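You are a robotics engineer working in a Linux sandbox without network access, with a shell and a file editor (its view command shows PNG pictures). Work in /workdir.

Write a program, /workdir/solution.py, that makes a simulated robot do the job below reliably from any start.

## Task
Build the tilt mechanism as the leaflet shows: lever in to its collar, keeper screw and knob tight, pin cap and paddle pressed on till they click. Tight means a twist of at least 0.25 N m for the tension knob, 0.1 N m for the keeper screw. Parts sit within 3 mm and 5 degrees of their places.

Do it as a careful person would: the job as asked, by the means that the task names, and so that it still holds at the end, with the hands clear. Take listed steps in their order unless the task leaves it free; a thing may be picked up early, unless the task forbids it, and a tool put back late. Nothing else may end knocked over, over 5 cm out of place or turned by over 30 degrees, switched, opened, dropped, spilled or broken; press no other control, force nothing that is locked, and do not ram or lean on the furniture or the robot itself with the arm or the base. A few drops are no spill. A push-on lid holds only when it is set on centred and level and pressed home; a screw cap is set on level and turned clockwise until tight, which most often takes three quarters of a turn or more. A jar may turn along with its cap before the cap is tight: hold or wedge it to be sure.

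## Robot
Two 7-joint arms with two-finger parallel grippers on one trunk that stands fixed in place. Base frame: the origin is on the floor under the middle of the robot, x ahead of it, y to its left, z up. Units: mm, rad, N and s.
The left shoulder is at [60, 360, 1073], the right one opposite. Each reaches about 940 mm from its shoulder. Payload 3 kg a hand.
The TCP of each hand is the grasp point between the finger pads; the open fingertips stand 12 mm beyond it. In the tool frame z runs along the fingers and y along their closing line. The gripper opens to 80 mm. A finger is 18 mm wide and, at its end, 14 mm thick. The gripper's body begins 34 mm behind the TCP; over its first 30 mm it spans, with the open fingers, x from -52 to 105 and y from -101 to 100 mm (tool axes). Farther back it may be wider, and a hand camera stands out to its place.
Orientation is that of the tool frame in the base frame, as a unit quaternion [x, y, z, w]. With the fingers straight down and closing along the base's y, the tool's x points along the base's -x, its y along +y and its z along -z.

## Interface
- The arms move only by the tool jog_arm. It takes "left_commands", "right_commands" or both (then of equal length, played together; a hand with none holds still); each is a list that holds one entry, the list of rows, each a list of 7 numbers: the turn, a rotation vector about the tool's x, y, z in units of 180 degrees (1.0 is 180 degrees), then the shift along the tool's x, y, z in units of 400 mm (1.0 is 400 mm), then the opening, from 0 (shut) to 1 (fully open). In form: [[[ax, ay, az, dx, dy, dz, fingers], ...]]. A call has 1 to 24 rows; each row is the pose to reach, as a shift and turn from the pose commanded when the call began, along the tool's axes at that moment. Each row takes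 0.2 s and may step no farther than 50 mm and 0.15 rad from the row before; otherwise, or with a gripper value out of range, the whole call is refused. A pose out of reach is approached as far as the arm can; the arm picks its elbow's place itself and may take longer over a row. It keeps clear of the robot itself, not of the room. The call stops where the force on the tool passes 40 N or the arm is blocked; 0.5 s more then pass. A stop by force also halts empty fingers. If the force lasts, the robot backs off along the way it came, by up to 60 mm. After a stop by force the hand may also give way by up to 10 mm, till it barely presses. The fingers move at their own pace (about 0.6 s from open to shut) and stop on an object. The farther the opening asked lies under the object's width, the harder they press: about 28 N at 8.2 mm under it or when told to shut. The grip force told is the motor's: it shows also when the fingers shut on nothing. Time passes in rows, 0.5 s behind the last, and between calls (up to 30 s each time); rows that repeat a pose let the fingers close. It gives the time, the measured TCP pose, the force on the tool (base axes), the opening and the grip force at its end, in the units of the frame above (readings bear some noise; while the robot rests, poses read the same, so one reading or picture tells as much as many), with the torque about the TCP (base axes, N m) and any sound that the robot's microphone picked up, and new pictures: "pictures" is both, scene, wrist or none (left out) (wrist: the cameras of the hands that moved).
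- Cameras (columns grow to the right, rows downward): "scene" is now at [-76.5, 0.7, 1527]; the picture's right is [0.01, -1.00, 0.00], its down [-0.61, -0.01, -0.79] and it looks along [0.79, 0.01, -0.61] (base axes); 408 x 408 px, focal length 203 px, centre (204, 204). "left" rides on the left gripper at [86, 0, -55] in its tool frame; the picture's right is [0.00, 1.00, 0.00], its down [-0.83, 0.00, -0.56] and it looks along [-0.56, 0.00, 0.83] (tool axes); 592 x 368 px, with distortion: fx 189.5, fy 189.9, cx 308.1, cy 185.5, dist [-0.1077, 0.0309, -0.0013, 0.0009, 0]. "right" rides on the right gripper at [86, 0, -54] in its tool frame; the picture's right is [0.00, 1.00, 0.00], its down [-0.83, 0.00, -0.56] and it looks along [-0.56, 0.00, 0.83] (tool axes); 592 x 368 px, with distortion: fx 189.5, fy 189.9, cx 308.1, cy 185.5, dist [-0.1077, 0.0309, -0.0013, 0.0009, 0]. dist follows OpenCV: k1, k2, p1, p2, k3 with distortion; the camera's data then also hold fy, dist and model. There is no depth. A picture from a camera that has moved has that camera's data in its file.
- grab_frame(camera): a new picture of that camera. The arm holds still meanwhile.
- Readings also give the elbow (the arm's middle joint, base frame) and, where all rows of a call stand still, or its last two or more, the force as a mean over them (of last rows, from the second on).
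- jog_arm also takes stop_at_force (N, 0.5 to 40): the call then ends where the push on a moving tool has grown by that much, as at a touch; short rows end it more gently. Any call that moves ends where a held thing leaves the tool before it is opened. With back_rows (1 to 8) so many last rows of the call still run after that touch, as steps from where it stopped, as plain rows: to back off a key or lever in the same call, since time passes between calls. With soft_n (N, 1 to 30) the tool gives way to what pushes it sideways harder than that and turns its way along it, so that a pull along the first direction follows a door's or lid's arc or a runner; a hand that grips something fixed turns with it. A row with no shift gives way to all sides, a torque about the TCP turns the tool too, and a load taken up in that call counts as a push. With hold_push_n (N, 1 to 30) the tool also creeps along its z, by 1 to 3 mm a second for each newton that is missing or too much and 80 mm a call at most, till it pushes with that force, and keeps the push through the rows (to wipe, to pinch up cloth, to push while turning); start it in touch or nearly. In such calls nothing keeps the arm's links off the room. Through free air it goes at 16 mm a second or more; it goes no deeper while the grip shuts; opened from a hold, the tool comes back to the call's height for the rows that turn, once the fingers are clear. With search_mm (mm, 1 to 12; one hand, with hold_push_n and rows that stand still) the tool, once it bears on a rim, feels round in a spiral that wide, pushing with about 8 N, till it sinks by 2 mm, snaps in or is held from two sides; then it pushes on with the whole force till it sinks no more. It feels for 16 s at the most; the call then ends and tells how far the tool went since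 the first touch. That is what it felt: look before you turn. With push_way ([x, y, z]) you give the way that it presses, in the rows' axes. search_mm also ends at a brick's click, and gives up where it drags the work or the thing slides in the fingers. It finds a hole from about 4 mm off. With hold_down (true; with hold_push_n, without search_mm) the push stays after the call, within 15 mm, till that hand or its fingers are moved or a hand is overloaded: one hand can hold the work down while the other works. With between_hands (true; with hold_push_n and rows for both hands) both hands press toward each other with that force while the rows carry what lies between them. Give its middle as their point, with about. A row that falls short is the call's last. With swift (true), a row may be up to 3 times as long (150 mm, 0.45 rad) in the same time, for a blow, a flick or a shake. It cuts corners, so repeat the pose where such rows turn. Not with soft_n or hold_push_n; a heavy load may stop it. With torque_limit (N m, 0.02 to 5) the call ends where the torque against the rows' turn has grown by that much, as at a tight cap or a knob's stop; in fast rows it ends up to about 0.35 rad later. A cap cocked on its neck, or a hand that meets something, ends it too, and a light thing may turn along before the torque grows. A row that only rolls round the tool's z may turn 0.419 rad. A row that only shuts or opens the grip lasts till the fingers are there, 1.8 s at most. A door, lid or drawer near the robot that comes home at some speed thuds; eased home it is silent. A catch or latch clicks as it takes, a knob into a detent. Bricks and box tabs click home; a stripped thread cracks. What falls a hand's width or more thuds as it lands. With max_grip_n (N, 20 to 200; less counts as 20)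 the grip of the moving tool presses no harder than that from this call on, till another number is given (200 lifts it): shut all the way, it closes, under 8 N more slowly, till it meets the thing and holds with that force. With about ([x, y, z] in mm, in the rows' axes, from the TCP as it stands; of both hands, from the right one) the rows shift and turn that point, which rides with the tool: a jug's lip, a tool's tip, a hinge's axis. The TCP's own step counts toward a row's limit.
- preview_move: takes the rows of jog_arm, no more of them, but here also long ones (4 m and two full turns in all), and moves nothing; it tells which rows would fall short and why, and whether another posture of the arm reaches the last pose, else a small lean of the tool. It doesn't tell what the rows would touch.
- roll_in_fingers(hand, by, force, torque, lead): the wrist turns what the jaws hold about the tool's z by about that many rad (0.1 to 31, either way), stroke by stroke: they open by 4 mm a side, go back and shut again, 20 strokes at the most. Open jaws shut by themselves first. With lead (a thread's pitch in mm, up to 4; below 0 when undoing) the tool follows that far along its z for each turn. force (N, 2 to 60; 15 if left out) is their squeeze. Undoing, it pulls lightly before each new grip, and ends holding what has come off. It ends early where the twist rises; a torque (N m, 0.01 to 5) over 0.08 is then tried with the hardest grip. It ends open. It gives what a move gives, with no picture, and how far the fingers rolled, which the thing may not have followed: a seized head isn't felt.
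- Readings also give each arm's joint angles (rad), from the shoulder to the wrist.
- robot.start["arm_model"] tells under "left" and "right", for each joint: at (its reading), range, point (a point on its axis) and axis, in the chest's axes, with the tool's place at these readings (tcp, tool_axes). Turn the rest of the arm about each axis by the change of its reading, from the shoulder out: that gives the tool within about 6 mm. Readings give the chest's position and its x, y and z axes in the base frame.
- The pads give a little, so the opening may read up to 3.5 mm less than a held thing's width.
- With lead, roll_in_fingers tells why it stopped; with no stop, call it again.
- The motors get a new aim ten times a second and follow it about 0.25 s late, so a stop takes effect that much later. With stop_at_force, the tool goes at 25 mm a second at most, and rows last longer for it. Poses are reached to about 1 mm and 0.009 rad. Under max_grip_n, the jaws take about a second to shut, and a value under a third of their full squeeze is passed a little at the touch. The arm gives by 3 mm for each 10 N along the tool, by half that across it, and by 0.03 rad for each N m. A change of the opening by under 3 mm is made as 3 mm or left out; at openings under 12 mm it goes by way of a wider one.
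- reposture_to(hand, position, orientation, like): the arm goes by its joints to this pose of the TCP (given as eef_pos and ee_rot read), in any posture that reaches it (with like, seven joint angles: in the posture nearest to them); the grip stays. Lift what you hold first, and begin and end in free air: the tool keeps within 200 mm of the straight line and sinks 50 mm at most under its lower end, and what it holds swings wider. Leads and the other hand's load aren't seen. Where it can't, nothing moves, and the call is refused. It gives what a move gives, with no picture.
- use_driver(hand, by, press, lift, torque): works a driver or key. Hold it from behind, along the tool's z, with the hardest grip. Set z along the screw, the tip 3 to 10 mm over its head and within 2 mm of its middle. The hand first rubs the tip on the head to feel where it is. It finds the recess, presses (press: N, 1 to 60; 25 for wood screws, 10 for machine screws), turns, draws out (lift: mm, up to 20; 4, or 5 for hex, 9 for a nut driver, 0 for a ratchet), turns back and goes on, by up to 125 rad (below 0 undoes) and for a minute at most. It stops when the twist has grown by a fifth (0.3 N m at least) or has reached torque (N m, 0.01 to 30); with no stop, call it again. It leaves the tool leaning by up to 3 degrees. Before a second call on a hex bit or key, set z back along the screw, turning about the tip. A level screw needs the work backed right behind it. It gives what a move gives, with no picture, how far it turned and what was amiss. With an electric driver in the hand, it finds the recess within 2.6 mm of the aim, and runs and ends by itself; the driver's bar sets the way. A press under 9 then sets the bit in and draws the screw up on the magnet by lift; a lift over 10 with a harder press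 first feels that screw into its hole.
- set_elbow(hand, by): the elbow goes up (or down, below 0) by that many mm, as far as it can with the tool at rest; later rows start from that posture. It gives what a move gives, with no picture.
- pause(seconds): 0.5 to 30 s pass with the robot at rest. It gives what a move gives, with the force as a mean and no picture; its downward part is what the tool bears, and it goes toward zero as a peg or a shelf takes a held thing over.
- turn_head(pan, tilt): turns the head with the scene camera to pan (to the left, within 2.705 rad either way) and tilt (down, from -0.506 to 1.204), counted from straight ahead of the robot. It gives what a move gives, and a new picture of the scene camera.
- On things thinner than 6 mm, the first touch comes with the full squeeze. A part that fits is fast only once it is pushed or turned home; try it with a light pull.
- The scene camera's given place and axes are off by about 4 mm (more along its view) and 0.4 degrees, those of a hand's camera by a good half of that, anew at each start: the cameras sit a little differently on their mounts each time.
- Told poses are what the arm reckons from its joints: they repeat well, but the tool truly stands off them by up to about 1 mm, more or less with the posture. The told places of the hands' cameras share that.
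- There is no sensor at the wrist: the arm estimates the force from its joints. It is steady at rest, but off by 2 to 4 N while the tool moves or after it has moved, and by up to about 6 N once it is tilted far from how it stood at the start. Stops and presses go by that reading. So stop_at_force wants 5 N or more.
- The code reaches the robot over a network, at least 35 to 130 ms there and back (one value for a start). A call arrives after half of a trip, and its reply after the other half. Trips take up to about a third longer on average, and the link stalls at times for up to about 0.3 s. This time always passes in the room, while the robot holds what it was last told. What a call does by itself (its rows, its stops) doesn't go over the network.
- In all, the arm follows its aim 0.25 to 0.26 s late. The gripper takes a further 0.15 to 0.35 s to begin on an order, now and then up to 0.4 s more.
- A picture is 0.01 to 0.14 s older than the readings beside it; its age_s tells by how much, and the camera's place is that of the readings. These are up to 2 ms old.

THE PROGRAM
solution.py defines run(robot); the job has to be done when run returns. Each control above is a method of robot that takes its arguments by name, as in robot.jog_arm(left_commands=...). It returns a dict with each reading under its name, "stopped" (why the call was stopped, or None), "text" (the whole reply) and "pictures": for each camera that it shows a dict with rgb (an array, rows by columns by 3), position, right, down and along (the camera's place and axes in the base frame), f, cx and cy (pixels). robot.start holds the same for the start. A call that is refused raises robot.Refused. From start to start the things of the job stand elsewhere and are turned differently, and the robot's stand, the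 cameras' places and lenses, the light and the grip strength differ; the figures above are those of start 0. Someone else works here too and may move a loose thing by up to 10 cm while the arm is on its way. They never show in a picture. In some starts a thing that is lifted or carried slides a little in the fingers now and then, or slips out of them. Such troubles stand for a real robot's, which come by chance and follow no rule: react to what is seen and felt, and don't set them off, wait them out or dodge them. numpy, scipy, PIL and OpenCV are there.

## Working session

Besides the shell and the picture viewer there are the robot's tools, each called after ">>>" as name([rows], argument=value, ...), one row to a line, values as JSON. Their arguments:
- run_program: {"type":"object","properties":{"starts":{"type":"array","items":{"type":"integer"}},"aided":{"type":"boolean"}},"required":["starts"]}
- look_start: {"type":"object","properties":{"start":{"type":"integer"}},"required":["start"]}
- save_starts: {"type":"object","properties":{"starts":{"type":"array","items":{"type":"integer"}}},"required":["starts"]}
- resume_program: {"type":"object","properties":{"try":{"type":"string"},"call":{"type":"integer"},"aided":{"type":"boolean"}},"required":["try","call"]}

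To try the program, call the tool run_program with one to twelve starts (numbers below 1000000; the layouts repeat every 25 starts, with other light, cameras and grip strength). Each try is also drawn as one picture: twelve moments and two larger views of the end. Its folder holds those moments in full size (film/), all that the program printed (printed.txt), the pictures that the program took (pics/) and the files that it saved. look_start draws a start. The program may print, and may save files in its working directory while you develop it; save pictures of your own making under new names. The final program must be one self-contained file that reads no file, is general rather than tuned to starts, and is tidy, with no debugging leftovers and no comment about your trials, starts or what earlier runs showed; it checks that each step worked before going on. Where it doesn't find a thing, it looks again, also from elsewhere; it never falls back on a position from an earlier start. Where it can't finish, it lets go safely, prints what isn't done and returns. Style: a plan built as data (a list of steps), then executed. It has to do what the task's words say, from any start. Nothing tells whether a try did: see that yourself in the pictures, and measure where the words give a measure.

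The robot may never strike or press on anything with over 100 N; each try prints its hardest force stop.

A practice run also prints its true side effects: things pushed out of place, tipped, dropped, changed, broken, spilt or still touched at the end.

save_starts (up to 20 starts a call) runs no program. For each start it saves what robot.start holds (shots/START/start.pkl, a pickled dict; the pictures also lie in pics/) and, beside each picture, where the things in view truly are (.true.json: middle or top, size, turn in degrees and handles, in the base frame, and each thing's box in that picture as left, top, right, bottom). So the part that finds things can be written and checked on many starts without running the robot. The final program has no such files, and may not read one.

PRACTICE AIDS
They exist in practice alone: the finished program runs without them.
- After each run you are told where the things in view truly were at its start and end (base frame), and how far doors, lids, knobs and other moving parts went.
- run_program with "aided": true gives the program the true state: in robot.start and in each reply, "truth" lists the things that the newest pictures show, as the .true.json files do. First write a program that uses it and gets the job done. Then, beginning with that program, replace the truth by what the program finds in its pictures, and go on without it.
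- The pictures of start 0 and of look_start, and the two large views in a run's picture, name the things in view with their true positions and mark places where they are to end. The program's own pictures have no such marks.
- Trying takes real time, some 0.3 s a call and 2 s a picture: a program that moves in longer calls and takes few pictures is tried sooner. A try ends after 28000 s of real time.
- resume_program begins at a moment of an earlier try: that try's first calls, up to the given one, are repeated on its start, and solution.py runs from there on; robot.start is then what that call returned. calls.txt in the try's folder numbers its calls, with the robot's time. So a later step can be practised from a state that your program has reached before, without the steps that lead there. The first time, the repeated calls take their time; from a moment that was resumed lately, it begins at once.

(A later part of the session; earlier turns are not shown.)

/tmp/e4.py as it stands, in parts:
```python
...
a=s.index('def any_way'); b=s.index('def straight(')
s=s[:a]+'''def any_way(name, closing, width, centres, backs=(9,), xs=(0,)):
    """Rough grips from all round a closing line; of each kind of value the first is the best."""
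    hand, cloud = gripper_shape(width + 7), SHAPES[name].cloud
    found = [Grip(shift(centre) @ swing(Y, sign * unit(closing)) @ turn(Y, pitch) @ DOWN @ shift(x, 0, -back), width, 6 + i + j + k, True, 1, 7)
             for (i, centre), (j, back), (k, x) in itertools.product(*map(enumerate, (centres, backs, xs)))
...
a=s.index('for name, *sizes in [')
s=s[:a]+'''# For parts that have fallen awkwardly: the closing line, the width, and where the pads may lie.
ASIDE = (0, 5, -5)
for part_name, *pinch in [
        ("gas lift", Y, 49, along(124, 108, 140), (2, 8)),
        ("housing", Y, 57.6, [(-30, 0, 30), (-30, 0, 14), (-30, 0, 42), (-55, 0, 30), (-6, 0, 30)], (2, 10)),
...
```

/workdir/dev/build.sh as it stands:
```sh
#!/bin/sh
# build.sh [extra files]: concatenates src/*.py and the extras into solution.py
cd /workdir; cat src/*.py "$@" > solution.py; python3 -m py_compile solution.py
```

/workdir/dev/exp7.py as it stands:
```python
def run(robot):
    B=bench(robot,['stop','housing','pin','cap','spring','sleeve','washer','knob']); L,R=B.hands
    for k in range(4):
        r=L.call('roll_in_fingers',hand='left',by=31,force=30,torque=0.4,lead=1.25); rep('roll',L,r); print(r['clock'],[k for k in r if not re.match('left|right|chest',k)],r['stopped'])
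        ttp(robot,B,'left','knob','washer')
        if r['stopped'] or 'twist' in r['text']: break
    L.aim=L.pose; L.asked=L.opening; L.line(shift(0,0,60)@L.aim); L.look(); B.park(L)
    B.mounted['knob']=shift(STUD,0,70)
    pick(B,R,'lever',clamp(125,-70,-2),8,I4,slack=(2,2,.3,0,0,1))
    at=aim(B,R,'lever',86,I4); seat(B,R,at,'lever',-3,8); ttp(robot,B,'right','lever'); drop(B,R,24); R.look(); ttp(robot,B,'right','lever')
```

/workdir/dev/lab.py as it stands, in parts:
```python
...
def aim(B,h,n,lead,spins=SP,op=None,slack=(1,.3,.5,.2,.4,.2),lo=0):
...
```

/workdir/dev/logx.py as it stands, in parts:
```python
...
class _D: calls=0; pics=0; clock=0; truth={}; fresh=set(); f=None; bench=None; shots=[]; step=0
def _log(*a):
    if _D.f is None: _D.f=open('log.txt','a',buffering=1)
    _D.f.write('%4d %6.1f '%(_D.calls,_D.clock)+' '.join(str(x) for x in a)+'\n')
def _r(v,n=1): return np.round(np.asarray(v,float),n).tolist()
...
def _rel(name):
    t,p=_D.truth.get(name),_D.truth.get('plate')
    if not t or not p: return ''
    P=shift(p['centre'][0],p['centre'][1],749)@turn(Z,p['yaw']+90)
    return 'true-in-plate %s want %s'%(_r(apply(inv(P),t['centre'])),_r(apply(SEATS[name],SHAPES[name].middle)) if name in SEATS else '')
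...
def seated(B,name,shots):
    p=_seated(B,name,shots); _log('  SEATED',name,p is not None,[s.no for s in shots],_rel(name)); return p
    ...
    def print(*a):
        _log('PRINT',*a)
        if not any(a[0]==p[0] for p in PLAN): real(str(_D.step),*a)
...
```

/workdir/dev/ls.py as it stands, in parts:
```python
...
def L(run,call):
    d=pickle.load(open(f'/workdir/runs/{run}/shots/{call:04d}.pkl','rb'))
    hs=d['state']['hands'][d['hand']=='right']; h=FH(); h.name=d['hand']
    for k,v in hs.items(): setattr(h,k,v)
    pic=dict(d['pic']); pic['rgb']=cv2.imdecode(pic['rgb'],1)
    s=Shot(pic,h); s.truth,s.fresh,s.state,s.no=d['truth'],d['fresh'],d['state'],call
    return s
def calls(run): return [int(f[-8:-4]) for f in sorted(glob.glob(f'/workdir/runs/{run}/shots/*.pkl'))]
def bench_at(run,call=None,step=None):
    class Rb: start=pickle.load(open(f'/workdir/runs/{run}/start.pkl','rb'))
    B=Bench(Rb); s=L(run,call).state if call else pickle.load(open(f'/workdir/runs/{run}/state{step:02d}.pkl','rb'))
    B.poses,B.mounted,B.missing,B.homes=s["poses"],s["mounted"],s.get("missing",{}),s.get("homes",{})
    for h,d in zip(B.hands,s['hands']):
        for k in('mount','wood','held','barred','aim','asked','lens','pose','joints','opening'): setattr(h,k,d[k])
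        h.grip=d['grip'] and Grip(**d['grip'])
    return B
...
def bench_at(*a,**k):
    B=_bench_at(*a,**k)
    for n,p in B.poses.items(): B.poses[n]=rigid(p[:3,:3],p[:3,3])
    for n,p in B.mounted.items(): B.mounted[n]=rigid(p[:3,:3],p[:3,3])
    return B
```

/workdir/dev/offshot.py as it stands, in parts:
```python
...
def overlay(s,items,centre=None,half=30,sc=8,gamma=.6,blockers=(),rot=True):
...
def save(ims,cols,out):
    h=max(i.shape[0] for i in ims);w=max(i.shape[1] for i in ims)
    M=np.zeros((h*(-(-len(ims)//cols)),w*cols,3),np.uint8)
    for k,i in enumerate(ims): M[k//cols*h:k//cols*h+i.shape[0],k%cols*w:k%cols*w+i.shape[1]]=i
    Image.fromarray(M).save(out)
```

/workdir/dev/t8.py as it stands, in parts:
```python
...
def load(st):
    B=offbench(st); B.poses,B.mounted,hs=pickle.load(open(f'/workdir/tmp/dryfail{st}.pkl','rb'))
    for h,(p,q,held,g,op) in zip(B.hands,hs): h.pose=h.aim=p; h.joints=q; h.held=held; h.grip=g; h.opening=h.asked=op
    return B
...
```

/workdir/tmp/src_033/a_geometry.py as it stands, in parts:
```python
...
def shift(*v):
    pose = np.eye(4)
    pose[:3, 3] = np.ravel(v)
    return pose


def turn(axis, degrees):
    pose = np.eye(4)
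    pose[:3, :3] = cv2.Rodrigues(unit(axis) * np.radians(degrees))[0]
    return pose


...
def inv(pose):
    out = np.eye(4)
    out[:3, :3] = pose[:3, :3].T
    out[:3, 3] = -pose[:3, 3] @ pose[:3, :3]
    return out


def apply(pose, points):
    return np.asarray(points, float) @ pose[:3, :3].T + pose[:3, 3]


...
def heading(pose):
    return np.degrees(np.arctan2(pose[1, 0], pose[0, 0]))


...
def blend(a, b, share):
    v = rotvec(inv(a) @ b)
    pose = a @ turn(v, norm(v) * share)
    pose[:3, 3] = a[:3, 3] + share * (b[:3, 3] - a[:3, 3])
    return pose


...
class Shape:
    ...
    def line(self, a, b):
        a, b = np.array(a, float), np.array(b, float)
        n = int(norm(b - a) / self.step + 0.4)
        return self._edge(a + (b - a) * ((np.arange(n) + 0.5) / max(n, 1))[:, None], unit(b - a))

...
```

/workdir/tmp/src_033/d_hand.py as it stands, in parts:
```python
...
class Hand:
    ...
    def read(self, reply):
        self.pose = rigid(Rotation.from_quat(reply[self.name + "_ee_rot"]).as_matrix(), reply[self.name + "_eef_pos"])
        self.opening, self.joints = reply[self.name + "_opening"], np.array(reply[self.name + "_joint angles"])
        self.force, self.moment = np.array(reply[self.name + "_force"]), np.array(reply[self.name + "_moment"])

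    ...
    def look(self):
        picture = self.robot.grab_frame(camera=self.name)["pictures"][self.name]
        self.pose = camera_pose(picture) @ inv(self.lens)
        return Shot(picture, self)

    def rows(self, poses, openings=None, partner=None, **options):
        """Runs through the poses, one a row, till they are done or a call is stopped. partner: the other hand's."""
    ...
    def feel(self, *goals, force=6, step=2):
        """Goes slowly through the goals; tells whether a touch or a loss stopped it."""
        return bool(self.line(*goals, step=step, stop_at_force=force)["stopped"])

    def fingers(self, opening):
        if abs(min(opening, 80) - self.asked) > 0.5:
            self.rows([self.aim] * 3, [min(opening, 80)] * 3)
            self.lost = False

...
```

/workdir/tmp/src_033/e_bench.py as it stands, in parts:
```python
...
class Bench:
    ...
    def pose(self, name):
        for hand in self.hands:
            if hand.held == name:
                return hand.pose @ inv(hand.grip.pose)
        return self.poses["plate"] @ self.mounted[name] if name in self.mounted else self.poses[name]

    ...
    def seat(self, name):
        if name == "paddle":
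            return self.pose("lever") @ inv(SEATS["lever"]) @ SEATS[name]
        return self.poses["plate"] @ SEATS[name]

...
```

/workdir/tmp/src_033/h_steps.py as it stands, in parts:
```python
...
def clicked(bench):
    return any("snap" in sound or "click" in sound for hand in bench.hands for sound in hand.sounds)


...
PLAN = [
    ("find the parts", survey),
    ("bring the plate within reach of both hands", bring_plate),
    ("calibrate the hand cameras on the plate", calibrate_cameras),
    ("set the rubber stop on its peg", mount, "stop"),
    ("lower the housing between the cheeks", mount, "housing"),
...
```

```bash
cd /workdir; cat dev/logx.py
```

```text
# ================================================================ DEV LOGGER (not part of the final program)
import pickle, os, json, time, traceback, sys
_NAMES={'mechanism plate':'plate','rubber stop':'stop','rocker housing':'housing','pivot pin':'pin','tension spring':'spring','spring sleeve':'sleeve','spring washer':'washer','height lever':'lever','lever keeper':'keeper','short gas lift':'gas lift','pin cap':'cap','tension knob':'knob','height paddle':'paddle','cross screwdriver':'screwdriver','keeper screw':'screw'}
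class _D: calls=0; pics=0; clock=0; truth={}; fresh=set(); f=None; bench=None; shots=[]; step=0
def _log(*a):
    if _D.f is None: _D.f=open('log.txt','a',buffering=1)
    _D.f.write('%4d %6.1f '%(_D.calls,_D.clock)+' '.join(str(x) for x in a)+'\n')
def _r(v,n=1): return np.round(np.asarray(v,float),n).tolist()
def _where(): return '>'.join(f.name for f in traceback.extract_stack()[:-2] if not f.name.startswith(('_','<')) and f.name not in('run','attempt','call','rows','line','main','wrapper'))[-70:]
def _err(name,pose):
    t=_D.truth.get(name)
    if t is None: return 'notruth'
    e=apply(pose,SHAPES[name].middle)-np.array(t['centre'])
    s='err%s'%_r(e)
    if name in('plate','housing','keeper'): s+=' dyaw %.1f'%((heading(pose)-t['yaw']-(-90 if name=='keeper' else 90)+180)%360-180)
    return s+(' tilt %.0f'%t.get('tilt',0))+('' if name in _D.fresh else ' STALE')
def _rel(name):
    t,p=_D.truth.get(name),_D.truth.get('plate')
    if not t or not p: return ''
    P=shift(p['centre'][0],p['centre'][1],749)@turn(Z,p['yaw']+90)
    return 'true-in-plate %s want %s'%(_r(apply(inv(P),t['centre'])),_r(apply(SEATS[name],SHAPES[name].middle)) if name in SEATS else '')
_call=Hand.call
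def _call2(self,control,**a):
    try: reply=_call(self,control,**a)
    finally: _D.calls+=1
    _D.clock=reply.get('clock',0)
    opts={k:(len(v[0]) if k.endswith('commands') else v) for k,v in a.items()}
    extra=[l for l in reply['text'].splitlines() if l.startswith('heard')] if control=='jog_arm' else [l for l in reply['text'].splitlines() if not l.startswith(('left_','right_','chest','head ','clock'))]
    _log(self.name[0],control[:4],str(opts).replace('_commands','').replace("'",'').replace('stop_at_force','saf'),'p',_r(self.pose[:3,3]),'z',_r(self.pose[:3,2],2),'F',_r(self.force),'op %.1f'%self.opening,
         'q',_r(self.joints,1),'STOP:'+str(reply['stopped']) if reply['stopped'] else '',extra or '',_where())
    return reply
Hand.call=_call2
_track=Hand.track
def _track2(self,poses,stopped):
    _track(self,poses,stopped)
    if apart(poses[0],poses[-1])>.01:
        with open('track.txt','a') as f: f.write(json.dumps([_D.calls,self.name,bool(stopped),self.held,_r((poses[-1]-poses[-2])[:3,3],2),_r((self.pose-poses[-1])[:3,3],2),_r(rotvec(self.pose@inv(poses[-1])),2),_r(self.force),_r(self.doubt,2),round(apart(poses[0],poses[-1]),1)])+'\n')
Hand.track=_track2
def _look(self):
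    reply=self.robot.grab_frame(camera=self.name); _D.calls+=1; _D.pics+=1; _D.clock=reply.get('clock',_D.clock)
    _D.fresh=set()
    for x in reply.get('truth') or []:
        n=_NAMES.get(x['name'],x['name']); _D.truth[n]=x; _D.fresh.add(n)
    pic=reply['pictures'][self.name]; self.pose=camera_pose(pic)@inv(self.lens); shot=Shot(pic,self); shot.no=_D.calls; B=_D.bench
    os.makedirs('shots',exist_ok=True)
    pickle.dump(dict(pic={**pic,'rgb':cv2.imencode('.png',np.asarray(pic['rgb'],np.uint8))[1]},hand=self.name,truth=dict(_D.truth),fresh=_D.fresh,state=_state(B)),open('shots/%04d.pkl'%_D.calls,'wb'))
    _log(self.name[0],'LOOK',_where())
    return shot
Hand.look=_look
def _state(B):
    return dict(poses=dict(B.poses),mounted=dict(B.mounted),missing=dict(B.missing),watcher=B.watcher and B.watcher.name,homes=dict(B.homes),screw_tight=B.screw_tight,calls=_D.calls,step=_D.step,truth=dict(_D.truth),
        hands=[dict(mount=h.mount,wood=h.wood,held=h.held,grip=h.grip and dict(vars(h.grip)),sounds=list(h.sounds),barred=list(h.barred),aim=h.aim,asked=h.asked,doubt=h.doubt.copy(),move=h.move and (dict(vars(h.move.grip)),h.move.source),lens=h.lens,pose=h.pose,joints=h.joints,opening=h.opening) for h in B.hands])
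_fit=fit
def fit(shape,pose,shots,slack,*a,**k):
    f=_fit(shape,pose,shots,slack,*a,**k); who=sys._getframe(1).f_code.co_name
    if who not in('examine','<listcomp>','find_board'):
        n=next(n for n,s in SHAPES.items() if s is shape)
        _log('  FIT',who,n,'shots',[getattr(s,'no',0) for s in shots],'sup %.2f n %d'%(f.support,f.count),'moved',_r(apply(f.pose,shape.middle)-apply(pose,shape.middle)),'turned',_r(rotvec(f.pose@inv(pose))),_err(n,f.pose))
    return f
_exam=Evidence.examine
def _exam2(self,name,pose):
    f=_exam(self,name,pose)
    if sys._getframe(1).f_code.co_name=='confirm': _log('  EXAM',name,'sup %.2f n %d'%(f.support,f.count),_err(name,f.pose))
    return f
Evidence.examine=_exam2
_search=Evidence.search
def _search2(self,name,*a,**k):
    t=time.process_time(); fits=_search(self,name,*a,**k)
    _log('  SEARCH',name,' | '.join('%.2f %s'%(f.support,_err(name,f.pose)) for f in distinct(name,fits)[:3]),'cpu %.1f'%(time.process_time()-t))
    return fits
Evidence.search=_search2
_confirm=confirm
def confirm(B,name,pose):
    ok=_confirm(B,name,pose); _log('  CONFIRM',name,ok,_err(name,B.poses[name]) if ok else '', 'z',_r(B.poses[name][:3,2],2) if ok else ''); return ok
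_pick=pick
def pick(B,m):
    _log('  PICK',m.name,m.hand.name,'grip',PARTS[m.name].grips.index(m.grip) if m.grip in PARTS[m.name].grips else 'S','w %.0f'%m.grip.width,'lean %.0f'%angle((m.source@m.grip.pose)[:3,2],-Z),'cost %.1f'%m.cost,'to',_r(m.target.pose[:3,3])); return _pick(B,m)
_seat=check_seat
def check_seat(B,h,name):
    try: return _seat(B,h,name)
    finally: _log('  SEAT',name,name in B.mounted,_rel(name))
_insert=insert
def insert(B,h,spin):
    name=h.held
    try: return _insert(B,h,spin)
    finally: _log('  INSERTED',name,name in B.mounted,'in seat frame',_r((inv(B.seat(name))@h.pose@inv(h.grip.pose))[:3,3]))
_seated=seated
def seated(B,name,shots):
    p=_seated(B,name,shots); _log('  SEATED',name,p is not None,[s.no for s in shots],_rel(name)); return p
_ftip=find_tip
def find_tip(shot,length):
    t=_ftip(shot,length); _log('  TIP',None if t is None else _r(t),'op %.1f'%shot.opening); return t
_load=check_load
def check_load(B,h,shot):
    before=B.pose(h.held); _load(B,h,shot); _log('  LOAD',h.held,'moved',_r((B.pose(h.held)-before)[:3,3]),_err(h.held,B.pose(h.held)))
_cal=calibrate
def calibrate(h,*a):
    p=_cal(h,*a); _log('  MOUNT',h.name,_r(h.mount,2),'' if p is None else _err('plate',p)); return p
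_tinit=Trouble.__init__
def _tinit2(self,*a): _tinit(self,*a); _log('TROUBLE',*a,_where())
Trouble.__init__=_tinit2
_carry=attempt
def attempt(B,action,*a):
    _D.bench=B; k=next((i for i,p in enumerate(PLAN) if p[1] is action and p[2:]==a),-1)
    _log('==== STEP',k,action.__name__,*(a if k>=0 else ()),'cpu %.0f'%time.process_time())
    if k>=0:
        _D.step=k
        if not os.path.exists('state%02d.pkl'%k): pickle.dump(_state(B),open('state%02d.pkl'%k,'wb'))
    if _D.step>_CFG.get('until',99): raise SystemExit
    return _carry(B,action,*a)
_CFG=json.load(open('/workdir/tmp/cfg.json')) if os.path.exists('/workdir/tmp/cfg.json') else {}
_binit=Bench.__init__
def _binit2(B,robot):
    if 'state' in _CFG:
        first=pickle.load(open(_CFG['start'],'rb'))
        for k in('arm_model','pictures'): robot.start[k]=first[k]
    else: pickle.dump({k:robot.start[k] for k in robot.start},open('start.pkl','wb'))
    _binit(B,robot); _D.bench=B
    for x in robot.start.get('truth') or []: _D.truth[_NAMES.get(x['name'],x['name'])]=x
    if 'state' in _CFG:
        s=pickle.load(open(_CFG['state'],'rb')); _D.calls=s['calls']; _D.truth=s['truth']
        B.poses,B.mounted,B.missing,B.homes=s["poses"],s["mounted"],s.get("missing",{}),s.get("homes",{}); B.screw_tight=s.get("screw_tight",False); B.watcher=s['watcher'] and getattr(B,s['watcher'])
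        for h,d in zip(B.hands,s['hands']):
            for k in('mount','wood','held','sounds','barred','aim','asked','lens','doubt'): setattr(h,k,d[k])
            h.move=d['move'] and Move(0,h,h.held,Grip(**d['move'][0]),d['move'][1],None)
            h.grip=d['grip'] and Grip(**d['grip'])
Bench.__init__=_binit2
_run=run
def run(robot):
    global print
    real=print
    def print(*a):
        _log('PRINT',*a)
        if not any(a[0]==p[0] for p in PLAN): real(str(_D.step),*a)
    if 'state' in _CFG:
        k=pickle.load(open(_CFG['state'],'rb'))['step']
        PLAN[:k]=[('skip',lambda b:None)]*k
    try: _run(robot)
    except SystemExit: real('until')
    except Exception:
        _log('CRASH',traceback.format_exc()); real('CRASH',traceback.format_exc()[-400:])
    _log('END cpu %.0f'%time.process_time())
```

```bash
cd /workdir
cat > dev/res.py <<'E'
"""res.py RUN CALL: prepares tmp/cfg.json to resume from the picture taken at CALL"""
import sys,pickle,json
run,call=sys.argv[1],int(sys.argv[2])
s=pickle.load(open(f'/workdir/runs/{run}/shots/{call:04d}.pkl','rb'))['state']
pickle.dump(s,open('/workdir/tmp/st.pkl','wb'))
json.dump({'state':'/workdir/tmp/st.pkl','start':f'/workdir/runs/{run}/start.pkl'},open('/workdir/tmp/cfg.json','w'))
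print('step',s['step'],'calls',s['calls'])
E
cat > dev/lab_cap.py <<'E'


def _tell(B,tag):
    h=B.right; h.look(); t=_D.truth
    real=(inv(B.seat('cap'))@h.pose@inv(h.grip.pose))[:3,3] if h.grip else (0,0,0)
    _log('TELL',tag,'believed',_r(real),'cap',t['cap']['centre'],t['cap'].get('tilt'),t['cap']['yaw'],t['cap'].get('foot_top_z'),_rel('cap')[:36],'pin',_rel('pin')[:36],'plate',t['plate']['centre'],'F',_r(h.force),'FL',_r(B.left.force),'TCP',_r(h.pose[:3,3]))
def lab(B,name):
    h=B.right; seat=B.seat('cap'); pose=B.pose('cap')
    spin=turn(Z,heading(inv(seat)@pose))
    at=lambda p: seat@shift(p)@spin@h.grip.pose
    h.feel(at((0,0,22))); _tell(B,'start')
    for z in (14,12,10,8,6,4,2,0,-2):
        h.line(at((0,0,z)),step=2); _tell(B,'z%d'%z)
    h.line(at((0,0,18)),step=4); _tell(B,'back')
    raise SystemExit
PLAN[6]=('lab',lab,'cap')
E
python3 dev/res.py 033_start12 228; sh dev/build.sh dev/logx.py dev/lab_cap.py
```

```text
step 6 calls 228
```

>>> resume_program(try="033_start12", call=228, aided=true)

```text
start 12: the program ran to its end; ended at 461 s after 22 calls; force stops 0; side effects: tilt pin is still touched; tilt pin cap is still touched; picture: runs/034_start12/film.png
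truly, at the start (base frame, mm): mechanism plate middle [790.0, 90.0, 790.0], turned -90.0 degrees; rubber stop middle [642.0, 159.0, 756.0], turned -94.0 degrees; rocker housing middle [695.0, 250.0, 787.0], turned -90.0 degrees; pivot pin middle [626.0, 371.0, 763.0], turned -180.0 degrees; tension spring middle [863.0, 263.0, 769.0], turned -93.0 degrees; spring sleeve middle [569.0, 282.0, 764.0], turned 70.0 degrees; spring washer middle [755.0, 375.0, 758.0], turned -90.0 degrees; height lever middle [621.0, -140.0, 763.0], turned -180.0 degrees; lever keeper middle [686.0, -331.0, 769.0], turned -91.0 degrees; short gas lift middle [682.0, -190.0, 777.0], turned 0.0 degrees; pin cap middle [824.0, -334.0, 757.0], turned 60.0 degrees; tension knob middle [722.0, 468.0, 770.0], turned 31.0 degrees; keeper screw middle [581.0, -353.0, 744.0], turned -121.0 degrees; height paddle middle [763.0, -199.0, 757.0], turned 94.0 degrees; cross screwdriver middle [835.0, -200.0, 764.0], turned -90.0 degrees
truly, at the end (base frame, mm): mechanism plate middle [690.0, 105.0, 790.0], turned -100.0 degrees; rubber stop middle [670.0, 108.0, 777.0], turned 142.0 degrees; rocker housing middle [704.0, 103.0, 808.0], turned -100.0 degrees; pivot pin middle [696.0, 105.0, 791.0], turned -10.0 degrees; tension spring middle [863.0, 263.0, 769.0], turned -93.0 degrees; spring sleeve middle [569.0, 282.0, 764.0], turned 70.0 degrees; spring washer middle [755.0, 375.0, 758.0], turned -90.0 degrees; height lever middle [621.0, -140.0, 763.0], turned -180.0 degrees; lever keeper middle [686.0, -331.0, 769.0], turned -91.0 degrees; short gas lift middle [681.0, -190.0, 777.0], turned 0.0 degrees; pin cap middle [685.0, 46.0, 792.0], turned -10.0 degrees; tension knob middle [721.0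, 484.0, 770.0], turned 30.0 degrees; keeper screw middle [581.0, -353.0, 744.0], turned -121.0 degrees; height paddle middle [763.0, -199.0, 757.0], turned 87.0 degrees; mechanism parts board middle [760.0, 50.0, 757.0], turned -90.0 degrees; cross screwdriver middle [835.0, -200.0, 764.0], turned -90.0 degrees
until
```

```bash
cd /workdir; grep TELL runs/034_start12/log.txt | cut -c12- | sed 's/true-in-plate//g; s/want.\{0,12\}//g'
```

```text
 TELL start believed [0.5, -0.9, 22.7] cap [685.0, 41.0, 792.0] 90 -10.0 [781.0, 803.0]  [6.2, -63.9, 43.0] wan pin  [5.9, 1.0, 42.0] .0, 105.0, 790.0] F [0.6, 2.2, 0.8] FL [2.0, 4.3, 1.7] TCP [682.3, 32.4, 791.5]
 TELL z14 believed [0.4, -0.8, 15.1] cap [686.0, 49.0, 792.0] 90 -10.0 [781.0, 803.0]  [5.8, -55.8, 43.0] wan pin  [5.9, 1.0, 42.0] .0, 105.0, 790.0] F [0.4, 1.6, 1.4] FL [2.0, 4.0, 1.8] TCP [683.6, 39.9, 791.6]
 TELL z12 believed [0.6, -0.3, 12.3] cap [687.0, 51.0, 792.0] 90 -10.0 [781.0, 803.0]  [6.4, -53.7, 43.0] wan pin  [5.9, 1.0, 42.0] .0, 105.0, 790.0] F [0.0, 1.6, 2.0] FL [2.0, 4.4, 1.8] TCP [684.6, 42.6, 791.4]
 TELL z10 believed [0.7, -0.8, 10.4] cap [687.0, 53.0, 792.0] 90 -10.0 [781.0, 803.0]  [6.1, -51.7, 43.0] wan pin  [5.9, 1.0, 42.0] .0, 105.0, 790.0] F [0.4, 0.8, 1.8] FL [2.1, 4.5, 1.7] TCP [684.4, 44.5, 791.3]
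 TELL z8 believed [0.6, -0.2, 8.8] cap [687.0, 55.0, 792.0] 90 -10.0 [781.0, 803.0]  [5.7, -49.8, 43.0] wan pin  [5.9, 1.0, 42.0] .0, 105.0, 790.0] F [0.7, 0.9, 1.2] FL [2.1, 4.8, 1.7] TCP [685.2, 46.0, 791.4]
 TELL z6 believed [0.7, -0.8, 6.8] cap [687.0, 57.0, 792.0] 90 -10.0 [781.0, 803.0]  [5.4, -47.8, 43.0] wan pin  [5.9, 1.0, 42.0] .0, 105.0, 790.0] F [0.5, 0.6, 1.1] FL [2.0, 4.1, 1.8] TCP [685.0, 48.1, 791.3]
 TELL z4 believed [0.6, -0.6, 5.0] cap [688.0, 58.0, 792.0] 90 -10.0 [781.0, 803.0]  [6.2, -46.6, 43.0] wan pin  [5.9, 1.0, 42.0] .0, 105.0, 790.0] F [0.2, 0.4, 1.2] FL [2.1, 4.8, 1.7] TCP [685.5, 49.8, 791.4]
 TELL z2 believed [0.6, -0.9, 2.9] cap [688.0, 61.0, 792.0] 90 -10.0 [781.0, 803.0]  [5.7, -43.7, 43.0] wan pin  [5.9, 1.0, 42.0] .0, 105.0, 790.0] F [0.1, 0.3, 1.4] FL [2.0, 3.9, 1.7] TCP [685.5, 51.9, 791.4]
 TELL z0 believed [0.9, 0.1, 2.3] cap [689.0, 61.0, 792.0] 90 -10.0 [781.0, 803.0]  [6.7, -43.5, 43.0] wan pin  [5.9, 1.0, 42.0] .0, 105.0, 790.0] F [-0.8, -3.2, 1.6] FL [2.2, 5.4, 1.8] TCP [686.5, 52.3, 791.1]
 TELL z-2 believed [0.6, 0.3, 0.6] cap [689.0, 63.0, 792.0] 90 -10.0 [780.0, 803.0]  [6.3, -41.5, 43.0] wan pin  [6.5, 3.2, 42.0] .0, 105.0, 790.0] F [-1.2, -5.4, 1.8] FL [2.7, 6.5, 2.4] TCP [687.1, 54.0, 791.4]
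 TELL back believed [0.3, -0.8, 18.1] cap [685.0, 46.0, 792.0] 90 -10.0 [781.0, 804.0]  [5.3, -59.0, 43.0] wan pin  [5.9, 1.0, 42.0] .0, 105.0, 790.0] F [-0.1, 1.0, 0.8] FL [1.9, 5.3, 3.1] TCP [683.1, 36.9, 791.7]
```

```bash
cd /workdir; cat > dev/lab_cap2.py <<'E'


def _tell(B,tag):
    h=B.right; h.look(); t=_D.truth
    _log('TELL',tag,'cap',t['cap']['centre'],t['cap'].get('tilt'),t['cap']['yaw'],t['cap'].get('foot_top_z'),_rel('cap')[14:36],'pin',_rel('pin')[14:36],'F',_r(h.force),'FL',_r(B.left.force),'TCP',_r(h.pose[:3,3]),'op',h.opening)
def lab(B,name):
    h=B.right; h.aim=h.pose
    _tell(B,'start')
    h.fingers(24.8); _tell(B,'open')
    for k in range(5):
        h.feel(h.aim@shift(0,0,-5),force=12,step=5); _tell(B,'back%d'%k)
    raise SystemExit
PLAN[6]=('lab',lab,'cap')
E
sh dev/build.sh dev/logx.py dev/lab_cap2.py
```

```text
(no output)
```

>>> resume_program(try="033_start12", call=230, aided=true)

```text
start 12: the program ran to its end; ended at 461 s after 13 calls; force stops 0; side effects: none; picture: runs/035_start12/film.png
truly, at the start (base frame, mm): mechanism plate middle [790.0, 90.0, 790.0], turned -90.0 degrees; rubber stop middle [642.0, 159.0, 756.0], turned -94.0 degrees; rocker housing middle [695.0, 250.0, 787.0], turned -90.0 degrees; pivot pin middle [626.0, 371.0, 763.0], turned -180.0 degrees; tension spring middle [863.0, 263.0, 769.0], turned -93.0 degrees; spring sleeve middle [569.0, 282.0, 764.0], turned 70.0 degrees; spring washer middle [755.0, 375.0, 758.0], turned -90.0 degrees; height lever middle [621.0, -140.0, 763.0], turned -180.0 degrees; lever keeper middle [686.0, -331.0, 769.0], turned -91.0 degrees; short gas lift middle [682.0, -190.0, 777.0], turned 0.0 degrees; pin cap middle [824.0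, -334.0, 757.0], turned 60.0 degrees; tension knob middle [722.0, 468.0, 770.0], turned 31.0 degrees; keeper screw middle [581.0, -353.0, 744.0], turned -121.0 degrees; height paddle middle [763.0, -199.0, 757.0], turned 94.0 degrees; cross screwdriver middle [835.0, -200.0, 764.0], turned -90.0 degrees
truly, at the end (base frame, mm): mechanism plate middle [690.0, 105.0, 790.0], turned -100.0 degrees; rocker housing middle [704.0, 103.0, 808.0], turned -100.0 degrees; pivot pin middle [696.0, 105.0, 791.0], turned -10.0 degrees; tension spring middle [863.0, 263.0, 769.0], turned -93.0 degrees; spring sleeve middle [569.0, 282.0, 764.0], turned 70.0 degrees; height lever middle [621.0, -140.0, 763.0], turned -180.0 degrees; lever keeper middle [686.0, -331.0, 769.0], turned -91.0 degrees; short gas lift middle [681.0, -190.0, 777.0], turned 0.0 degrees; pin cap middle [670.0, 30.0, 775.0], turned 131.0 degrees; tension knob middle [721.0, 484.0, 770.0], turned 30.0 degrees; mechanism parts board middle [760.0, 50.0, 757.0], turned -90.0 degrees; cross screwdriver middle [835.0, -200.0, 764.0], turned -90.0 degrees; leaflet middle [1071.0, 79.0, 873.0], turned -91.0 degrees
until
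```

```bash
cd /workdir; grep TELL runs/035_start12/log.txt | cut -c12- | sed 's/true-in-plate//g; s/want.\{0,12\}//g'; export OMP_NUM_THREADS=1; cat > /tmp/a.py <<'E'
exec(open('dev/ls.py').read())
ims=[]
run='035_start12'
for c in calls(run)[:4]:
    s=L(run,c); B=bench_at(run,c)
    ims.append(overlay(s,[],apply(B.poses['plate'],(5.8,-50,40)),45,4))
save(ims,4,'tmp/a.png')
E
python3 /tmp/a.py
```

```text
 TELL start cap [688.0, 62.0, 792.0] 90 -10.0 [781.0, 804.0] [5.5, -42.7, 43.0] wan pin [5.7, 2.0, 43.0] 7, 0.8] FL [1.3, 2.5, 2.6] TCP [685.8, 52.7, 792.1] op 16.1
 TELL open cap [688.0, 62.0, 791.0] 90 -10.0 [780.0, 802.0] [5.5, -42.7, 42.0] wan pin [5.7, 2.0, 42.0] 0, 1.1] FL [1.2, 2.3, 2.6] TCP [685.8, 52.7, 792.1] op 25.1
 TELL back0 cap [670.0, 31.0, 775.0] 90 131.0 [764.0, 787.0] [-6.8, -76.3, 26.0] wa pin [5.9, 1.0, 42.0] .1, -0.1] FL [1.2, 2.2, 2.6] TCP [684.7, 48.4, 794.1] op 25.1
 TELL back1 cap [670.0, 30.0, 775.0] 90 131.0 [764.0, 787.0] [-6.7, -77.3, 26.0] wa pin [5.9, 1.0, 42.0] 4, 0.0] FL [1.1, 2.2, 2.7] TCP [684.0, 44.4, 796.4] op 25.1
 TELL back2 cap [670.0, 30.0, 775.0] 90 131.0 [764.0, 787.0] [-6.7, -77.3, 26.0] wa pin [5.9, 1.0, 42.0] 2, 0.1] FL [1.2, 2.3, 2.7] TCP [683.6, 39.7, 799.0] op 25.1
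 TELL back3 cap [670.0, 30.0, 775.0] 90 131.0 [764.0, 787.0] [-6.7, -77.3, 26.0] wa pin [5.9, 1.0, 42.0] 2, 0.2] FL [0.9, 2.1, 2.8] TCP [682.3, 36.2, 801.3] op 25.1
 TELL back4 cap [670.0, 30.0, 775.0] 90 131.0 [764.0, 787.0] [-6.7, -77.3, 26.0] wa pin [5.9, 1.0, 42.0] .3, -0.1] FL [1.0, 2.2, 2.8] TCP [682.5, 31.1, 803.4] op 25.1Traceback (most recent call last):
  File "/tmp/a.py", line 5, in <module>
    s=L(run,c); B=bench_at(run,c)
                  ~~~~~~~~^^^^^^^
  File "<string>", line 26, in bench_at
  File "<string>", line 15, in bench_at
  File "<string>", line 15, in Rb
FileNotFoundError: [Errno 2] No such file or directory: '/workdir/runs/035_start12/start.pkl'
```

View /workdir/tmp/a.png

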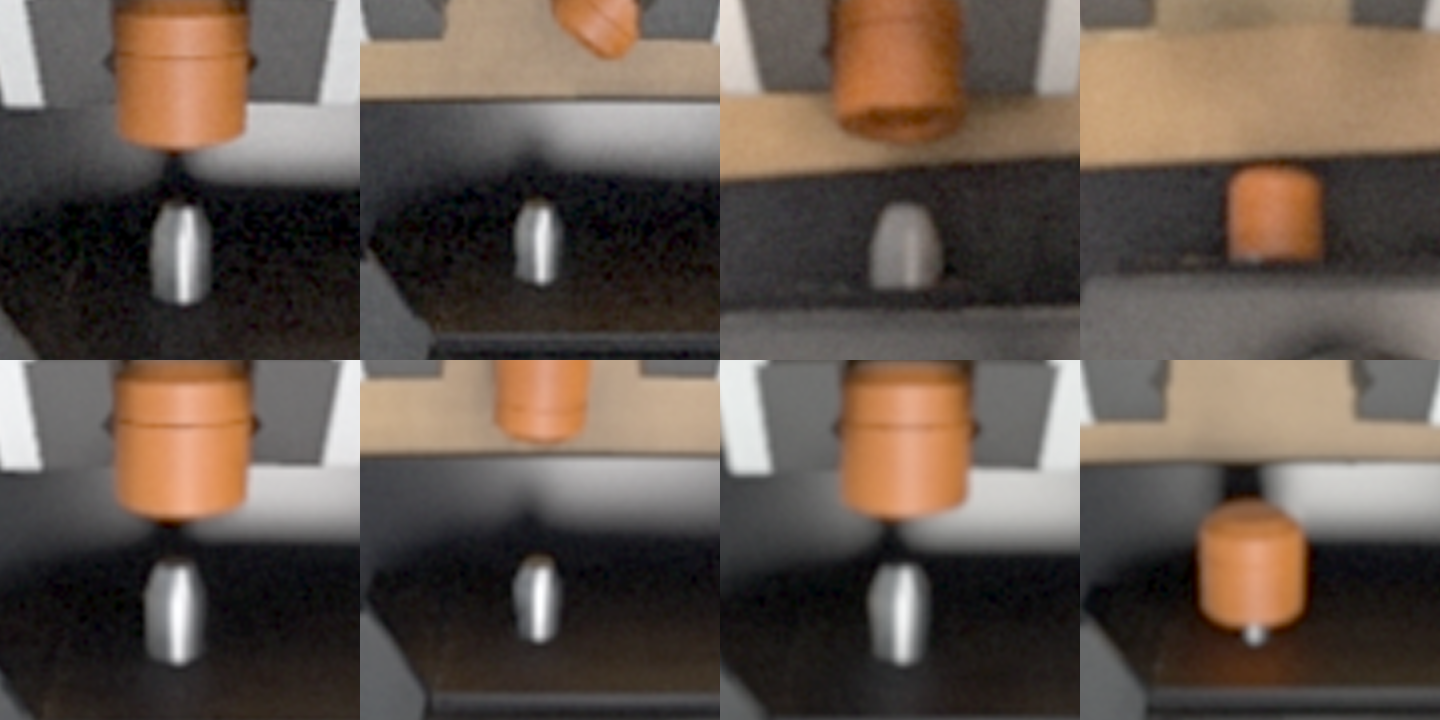

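```bash
cd /workdir; cp runs/033_start12/start.pkl runs/035_start12/; python3 - <<'E'
s=open('/workdir/dev/lab_cap2.py').read()
a=s.index("    for k in range(5)"); b=s.index("    raise SystemExit")
s=s[:a]+"""    for k in range(4):
        _tell(B,'wait%d'%k)
    for k in range(3):
        h.call('pause',seconds=0.5); _tell(B,'pause%d'%k)
    for k in range(5):
        h.line(h.aim@shift(0,0,-1),step=1); _tell(B,'back%d'%k)
"""+s[b:]
open('/workdir/dev/lab_cap2.py','w').write(s)
E
sh dev/build.sh dev/logx.py dev/lab_cap2.py; export OMP_NUM_THREADS=1; python3 /tmp/a.py
```

```text
(no output)
```

>>> resume_program(try="033_start12", call=230, aided=true)

```text
start 12: the program ran to its end; ended at 465 s after 23 calls; force stops 0; side effects: none; picture: runs/036_start12/film.png
truly, at the start (base frame, mm): mechanism plate middle [790.0, 90.0, 790.0], turned -90.0 degrees; rubber stop middle [642.0, 159.0, 756.0], turned -94.0 degrees; rocker housing middle [695.0, 250.0, 787.0], turned -90.0 degrees; pivot pin middle [626.0, 371.0, 763.0], turned -180.0 degrees; tension spring middle [863.0, 263.0, 769.0], turned -93.0 degrees; spring sleeve middle [569.0, 282.0, 764.0], turned 70.0 degrees; spring washer middle [755.0, 375.0, 758.0], turned -90.0 degrees; height lever middle [621.0, -140.0, 763.0], turned -180.0 degrees; lever keeper middle [686.0, -331.0, 769.0], turned -91.0 degrees; short gas lift middle [682.0, -190.0, 777.0], turned 0.0 degrees; pin cap middle [824.0, -334.0, 757.0], turned 60.0 degrees; tension knob middle [722.0, 468.0, 770.0], turned 31.0 degrees; keeper screw middle [581.0, -353.0, 744.0], turned -121.0 degrees; height paddle middle [763.0, -199.0, 757.0], turned 94.0 degrees; cross screwdriver middle [835.0, -200.0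, 764.0], turned -90.0 degrees
truly, at the end (base frame, mm): mechanism plate middle [690.0, 105.0, 790.0], turned -100.0 degrees; rocker housing middle [704.0, 103.0, 808.0], turned -100.0 degrees; pivot pin middle [696.0, 105.0, 791.0], turned -10.0 degrees; tension spring middle [863.0, 263.0, 769.0], turned -93.0 degrees; spring sleeve middle [569.0, 282.0, 764.0], turned 70.0 degrees; height lever middle [621.0, -140.0, 763.0], turned -180.0 degrees; lever keeper middle [686.0, -331.0, 769.0], turned -91.0 degrees; short gas lift middle [681.0, -190.0, 777.0], turned 0.0 degrees; pin cap middle [670.0, 30.0, 775.0], turned 131.0 degrees; tension knob middle [721.0, 484.0, 770.0], turned 30.0 degrees; mechanism parts board middle [760.0, 50.0, 757.0], turned -90.0 degrees; cross screwdriver middle [835.0, -200.0, 764.0], turned -90.0 degrees; leaflet middle [1071.0, 79.0, 873.0], turned -91.0 degrees
until
```

```bash
cd /workdir; grep TELL runs/036_start12/log.txt | cut -c5- | sed 's/true-in-plate//g; s/want.\{0,12\}//g'
```

```text
    0.0 TELL start cap [688.0, 62.0, 792.0] 90 -10.0 [781.0, 804.0] [5.5, -42.7, 43.0] wan pin [5.7, 2.0, 43.0] 7, 0.8] FL [1.3, 2.5, 2.6] TCP [685.8, 52.7, 792.1] op 16.1
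  456.2 TELL open cap [688.0, 62.0, 791.0] 90 -10.0 [780.0, 802.0] [5.5, -42.7, 42.0] wan pin [5.7, 2.0, 42.0] 9, 1.0] FL [1.2, 2.3, 2.6] TCP [685.8, 52.7, 792.1] op 25.1
  456.2 TELL wait0 cap [688.0, 62.0, 791.0] 90 -10.0 [780.0, 802.0] [5.5, -42.7, 42.0] wan pin [5.7, 2.0, 42.0] 9, 1.0] FL [1.2, 2.3, 2.6] TCP [685.8, 52.7, 792.1] op 25.1
  456.2 TELL wait1 cap [686.0, 49.0, 781.0] 119 49.0 [767.0, 794.0] [5.8, -55.8, 32.0] wan pin [5.9, 1.0, 42.0] 9, 1.0] FL [1.2, 2.3, 2.6] TCP [685.8, 52.7, 792.1] op 25.1
  456.2 TELL wait2 cap [685.0, 36.0, 777.0] 164 74.0 [766.0, 787.0] [7.1, -68.8, 28.0] wan pin [5.9, 1.0, 42.0] 9, 1.0] FL [1.2, 2.3, 2.6] TCP [685.8, 52.7, 792.1] op 25.1
  456.2 TELL wait3 cap [679.0, 32.0, 778.0] 129 91.0 [763.0, 792.0] [1.8, -73.8, 29.0] wan pin [5.9, 1.0, 42.0] 9, 1.0] FL [1.2, 2.3, 2.6] TCP [685.8, 52.7, 792.1] op 25.1
  457.7 TELL pause0 cap [670.0, 30.0, 775.0] 90 131.0 [764.0, 787.0] [-6.7, -77.3, 26.0] wa pin [5.9, 1.0, 42.0] 0, 1.1] FL [1.2, 2.3, 2.8] TCP [685.8, 52.7, 792.1] op 25.1
  458.9 TELL pause1 cap [670.0, 30.0, 775.0] 90 131.0 [764.0, 787.0] [-6.7, -77.3, 26.0] wa pin [5.9, 1.0, 42.0] 9, 1.0] FL [1.1, 2.3, 2.7] TCP [685.8, 52.7, 792.1] op 25.1
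  460.0 TELL pause2 cap [670.0, 30.0, 775.0] 90 131.0 [764.0, 787.0] [-6.7, -77.3, 26.0] wa pin [5.9, 1.0, 42.0] 8, 1.1] FL [1.1, 2.3, 2.7] TCP [685.8, 52.7, 792.1] op 25.1
  460.9 TELL back0 cap [670.0, 30.0, 775.0] 90 131.0 [764.0, 787.0] [-6.7, -77.3, 26.0] wa pin [5.9, 1.0, 42.0] 9, 0.6] FL [1.2, 2.2, 2.7] TCP [685.9, 51.8, 792.0] op 25.1
  461.8 TELL back1 cap [670.0, 30.0, 775.0] 90 131.0 [764.0, 787.0] [-6.7, -77.3, 26.0] wa pin [5.9, 1.0, 42.0] 0, 0.5] FL [1.2, 2.3, 2.6] TCP [685.9, 51.6, 793.2] op 25.1
  462.6 TELL back2 cap [670.0, 30.0, 775.0] 90 131.0 [764.0, 787.0] [-6.7, -77.3, 26.0] wa pin [5.9, 1.0, 42.0] 2, 0.9] FL [1.0, 2.3, 2.7] TCP [685.1, 50.7, 792.9] op 25.1
  463.5 TELL back3 cap [670.0, 30.0, 775.0] 90 131.0 [764.0, 787.0] [-6.7, -77.3, 26.0] wa pin [5.9, 1.0, 42.0] 1, 1.2] FL [1.1, 2.3, 2.7] TCP [685.1, 49.6, 794.2] op 25.1
  464.4 TELL back4 cap [670.0, 30.0, 775.0] 90 131.0 [764.0, 787.0] [-6.7, -77.3, 26.0] wa pin [5.9, 1.0, 42.0] .9, 1.2] FL [1.2, 2.2, 2.7] TCP [685.1, 48.6, 794.1] op 25.1
```

View /workdir/tmp/a.png

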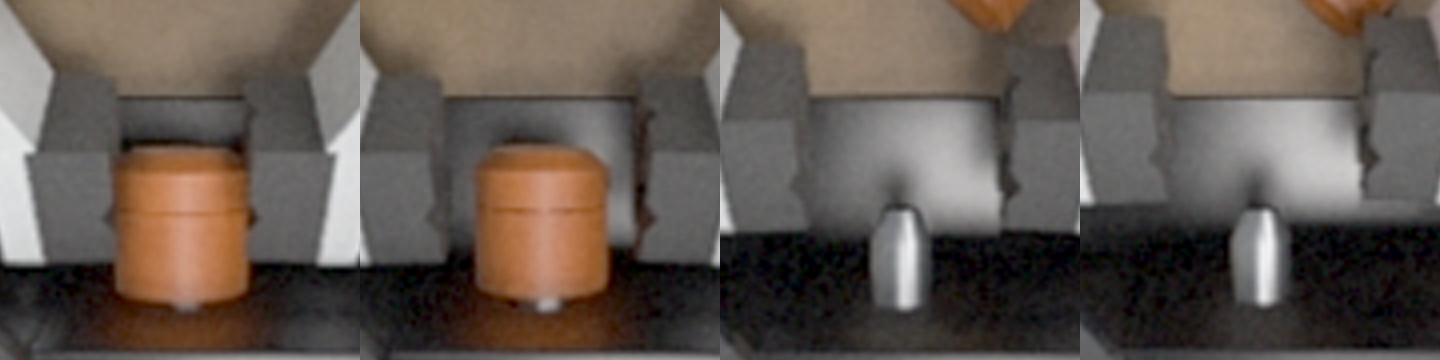

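```bash
cd /workdir; python3 - <<'E'
s=open('/workdir/dev/lab_cap2.py').read()
a=s.index("    h.fingers(24.8)"); b=s.index("    raise SystemExit")
s=s[:a]+"""    left,right=B.hands; left.aim=left.pose; idles=(np.array([-0.3,1.7,1.8]),np.array([0.6,2.3,0.8]))
    ways=[-hand.side*B.poses["plate"][:3,1] for hand in B.hands]
    for force in (8, 11,14, 17,20, 23,26, 29, 33):
        goals = [shift(way * np.clip((force + (hand.force - idle) @ way) / 2.4, 0, 6)) @ hand.aim for hand, way, idle in zip(B.hands, ways, idles)]
        reply = left.rows([blend(left.aim, goals[0], 0.5), goals[0]], partner=[blend(right.aim, goals[1], 0.5), goals[1]])
        _tell(B,'F%d %s grip %s'%(force,left.sounds+right.sounds,reply['right_grasp_force']))
        if clicked(B): break
"""+s[b:]
open('/workdir/dev/lab_cap2.py','w').write(s)
E
sh dev/build.sh dev/logx.py dev/lab_cap2.py
```

```text
(no output)
```

>>> resume_program(try="033_start12", call=230, aided=true)

```text
start 12: the program ran to its end; ended at 461 s after 13 calls; force stops 0; side effects: tilt pin is still touched; tilt pin cap is still touched; picture: runs/037_start12/film.png
truly, at the start (base frame, mm): mechanism plate middle [790.0, 90.0, 790.0], turned -90.0 degrees; rubber stop middle [642.0, 159.0, 756.0], turned -94.0 degrees; rocker housing middle [695.0, 250.0, 787.0], turned -90.0 degrees; pivot pin middle [626.0, 371.0, 763.0], turned -180.0 degrees; tension spring middle [863.0, 263.0, 769.0], turned -93.0 degrees; spring sleeve middle [569.0, 282.0, 764.0], turned 70.0 degrees; spring washer middle [755.0, 375.0, 758.0], turned -90.0 degrees; height lever middle [621.0, -140.0, 763.0], turned -180.0 degrees; lever keeper middle [686.0, -331.0, 769.0], turned -91.0 degrees; short gas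 lift middle [682.0, -190.0, 777.0], turned 0.0 degrees; pin cap middle [824.0, -334.0, 757.0], turned 60.0 degrees; tension knob middle [722.0, 468.0, 770.0], turned 31.0 degrees; keeper screw middle [581.0, -353.0, 744.0], turned -121.0 degrees; height paddle middle [763.0, -199.0, 757.0], turned 94.0 degrees; cross screwdriver middle [835.0, -200.0, 764.0], turned -90.0 degrees
truly, at the end (base frame, mm): mechanism plate middle [690.0, 105.0, 790.0], turned -100.0 degrees; rocker housing middle [704.0, 103.0, 808.0], turned -100.0 degrees; pivot pin middle [696.0, 106.0, 792.0], turned -9.0 degrees; tension spring middle [863.0, 263.0, 769.0], turned -93.0 degrees; spring sleeve middle [569.0, 282.0, 764.0], turned 70.0 degrees; height lever middle [621.0, -140.0, 763.0], turned -180.0 degrees; lever keeper middle [686.0, -331.0, 769.0], turned -91.0 degrees; short gas lift middle [681.0, -190.0, 777.0], turned 0.0 degrees; pin cap middle [689.0, 63.0, 791.0], turned -9.0 degrees; tension knob middle [721.0, 484.0, 770.0], turned 30.0 degrees; mechanism parts board middle [760.0, 50.0, 757.0], turned -90.0 degrees; cross screwdriver middle [835.0, -200.0, 764.0], turned -90.0 degrees; leaflet middle [1071.0, 79.0, 873.0], turned -91.0 degrees
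until
```

```bash
cd /workdir; grep TELL runs/037_start12/log.txt | cut -c5- | sed 's/true-in-plate//g'; grep -h "grasp_force\|grip" runs/033_start12/log.txt | head -0; grep -h -i "snap" runs/03[0-3]*/log.txt | grep -o "F \[[^]]*\].*" | sed 's/op.*heard/heard/' | cut -c1-80 | head -5
```

```text
    0.0 TELL start cap [688.0, 62.0, 792.0] 90 -10.0 [781.0, 804.0] [5.5, -42.7, 43.0] wan pin [5.7, 2.0, 43.0] want  F [0.7, 0.7, 0.8] FL [1.3, 2.5, 2.6] TCP [685.8, 52.7, 792.1] op 16.1
  455.3 TELL F8 [] grip 30.8 cap [689.0, 62.0, 792.0] 90 -10.0 [781.0, 803.0] [6.5, -42.5, 43.0] wan pin [5.7, 2.0, 43.0] want  F [-0.1, -3.8, 0.8] FL [1.8, 5.7, 2.2] TCP [686.6, 53.0, 791.6] op 16.1
  456.4 TELL F11 [] grip 31.9 cap [689.0, 62.0, 792.0] 90 -10.0 [781.0, 803.0] [6.5, -42.5, 43.0] wan pin [5.6, 3.0, 43.0] want  F [-2.5, -8.1, 0.4] FL [2.8, 10.5, 2.5] TCP [687.0, 53.4, 791.7] op 16.1
  457.5 TELL F14 [] grip 30.8 cap [689.0, 62.0, 792.0] 90 -10.0 [780.0, 803.0] [6.5, -42.5, 43.0] wan pin [5.6, 3.0, 42.0] want  F [-3.6, -9.7, 0.9] FL [2.7, 12.7, 2.5] TCP [687.1, 53.6, 791.0] op 16.1
  458.6 TELL F17 [] grip 30.7 cap [690.0, 62.0, 792.0] 90 -10.0 [780.0, 803.0] [7.5, -42.3, 43.0] wan pin [6.5, 3.2, 43.0] want  F [-5.3, -13.9, 0.2] FL [3.3, 15.8, 2.5] TCP [687.1, 53.8, 791.0] op 16.1
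  459.6 TELL F20 [] grip 31.3 cap [690.0, 62.0, 791.0] 90 -10.0 [780.0, 803.0] [7.5, -42.3, 42.0] wan pin [5.6, 3.0, 43.0] want  F [-6.2, -16.0, 0.4] FL [3.8, 18.8, 2.6] TCP [687.2, 53.8, 790.9] op 16.1
  460.7 TELL F23 ['heard: snap'] grip 31.0 cap [689.0, 63.0, 791.0] 90 -9.0 [780.0, 803.0] [6.3, -41.5, 42.0] wan pin [5.7, 2.0, 43.0] want  F [-10.2, -19.6, 1.5] FL [4.4, 21.7, 2.8] TCP [687.2, 54.7, 791.1] op 16.1
F [4.0, 16.8, -1.2] heard: snap'] press_on>squeeze
F [5.6, 22.2, -0.8] heard: snap'] press_on>squeeze
F [4.6, 19.0, -0.5] heard: snap'] press_on>squeeze
F [2.5, 14.4, -0.1] heard: snap'] press_on>squeeze
F [3.5, 15.7, -1.8] heard: snap'] press_on>squeeze
```

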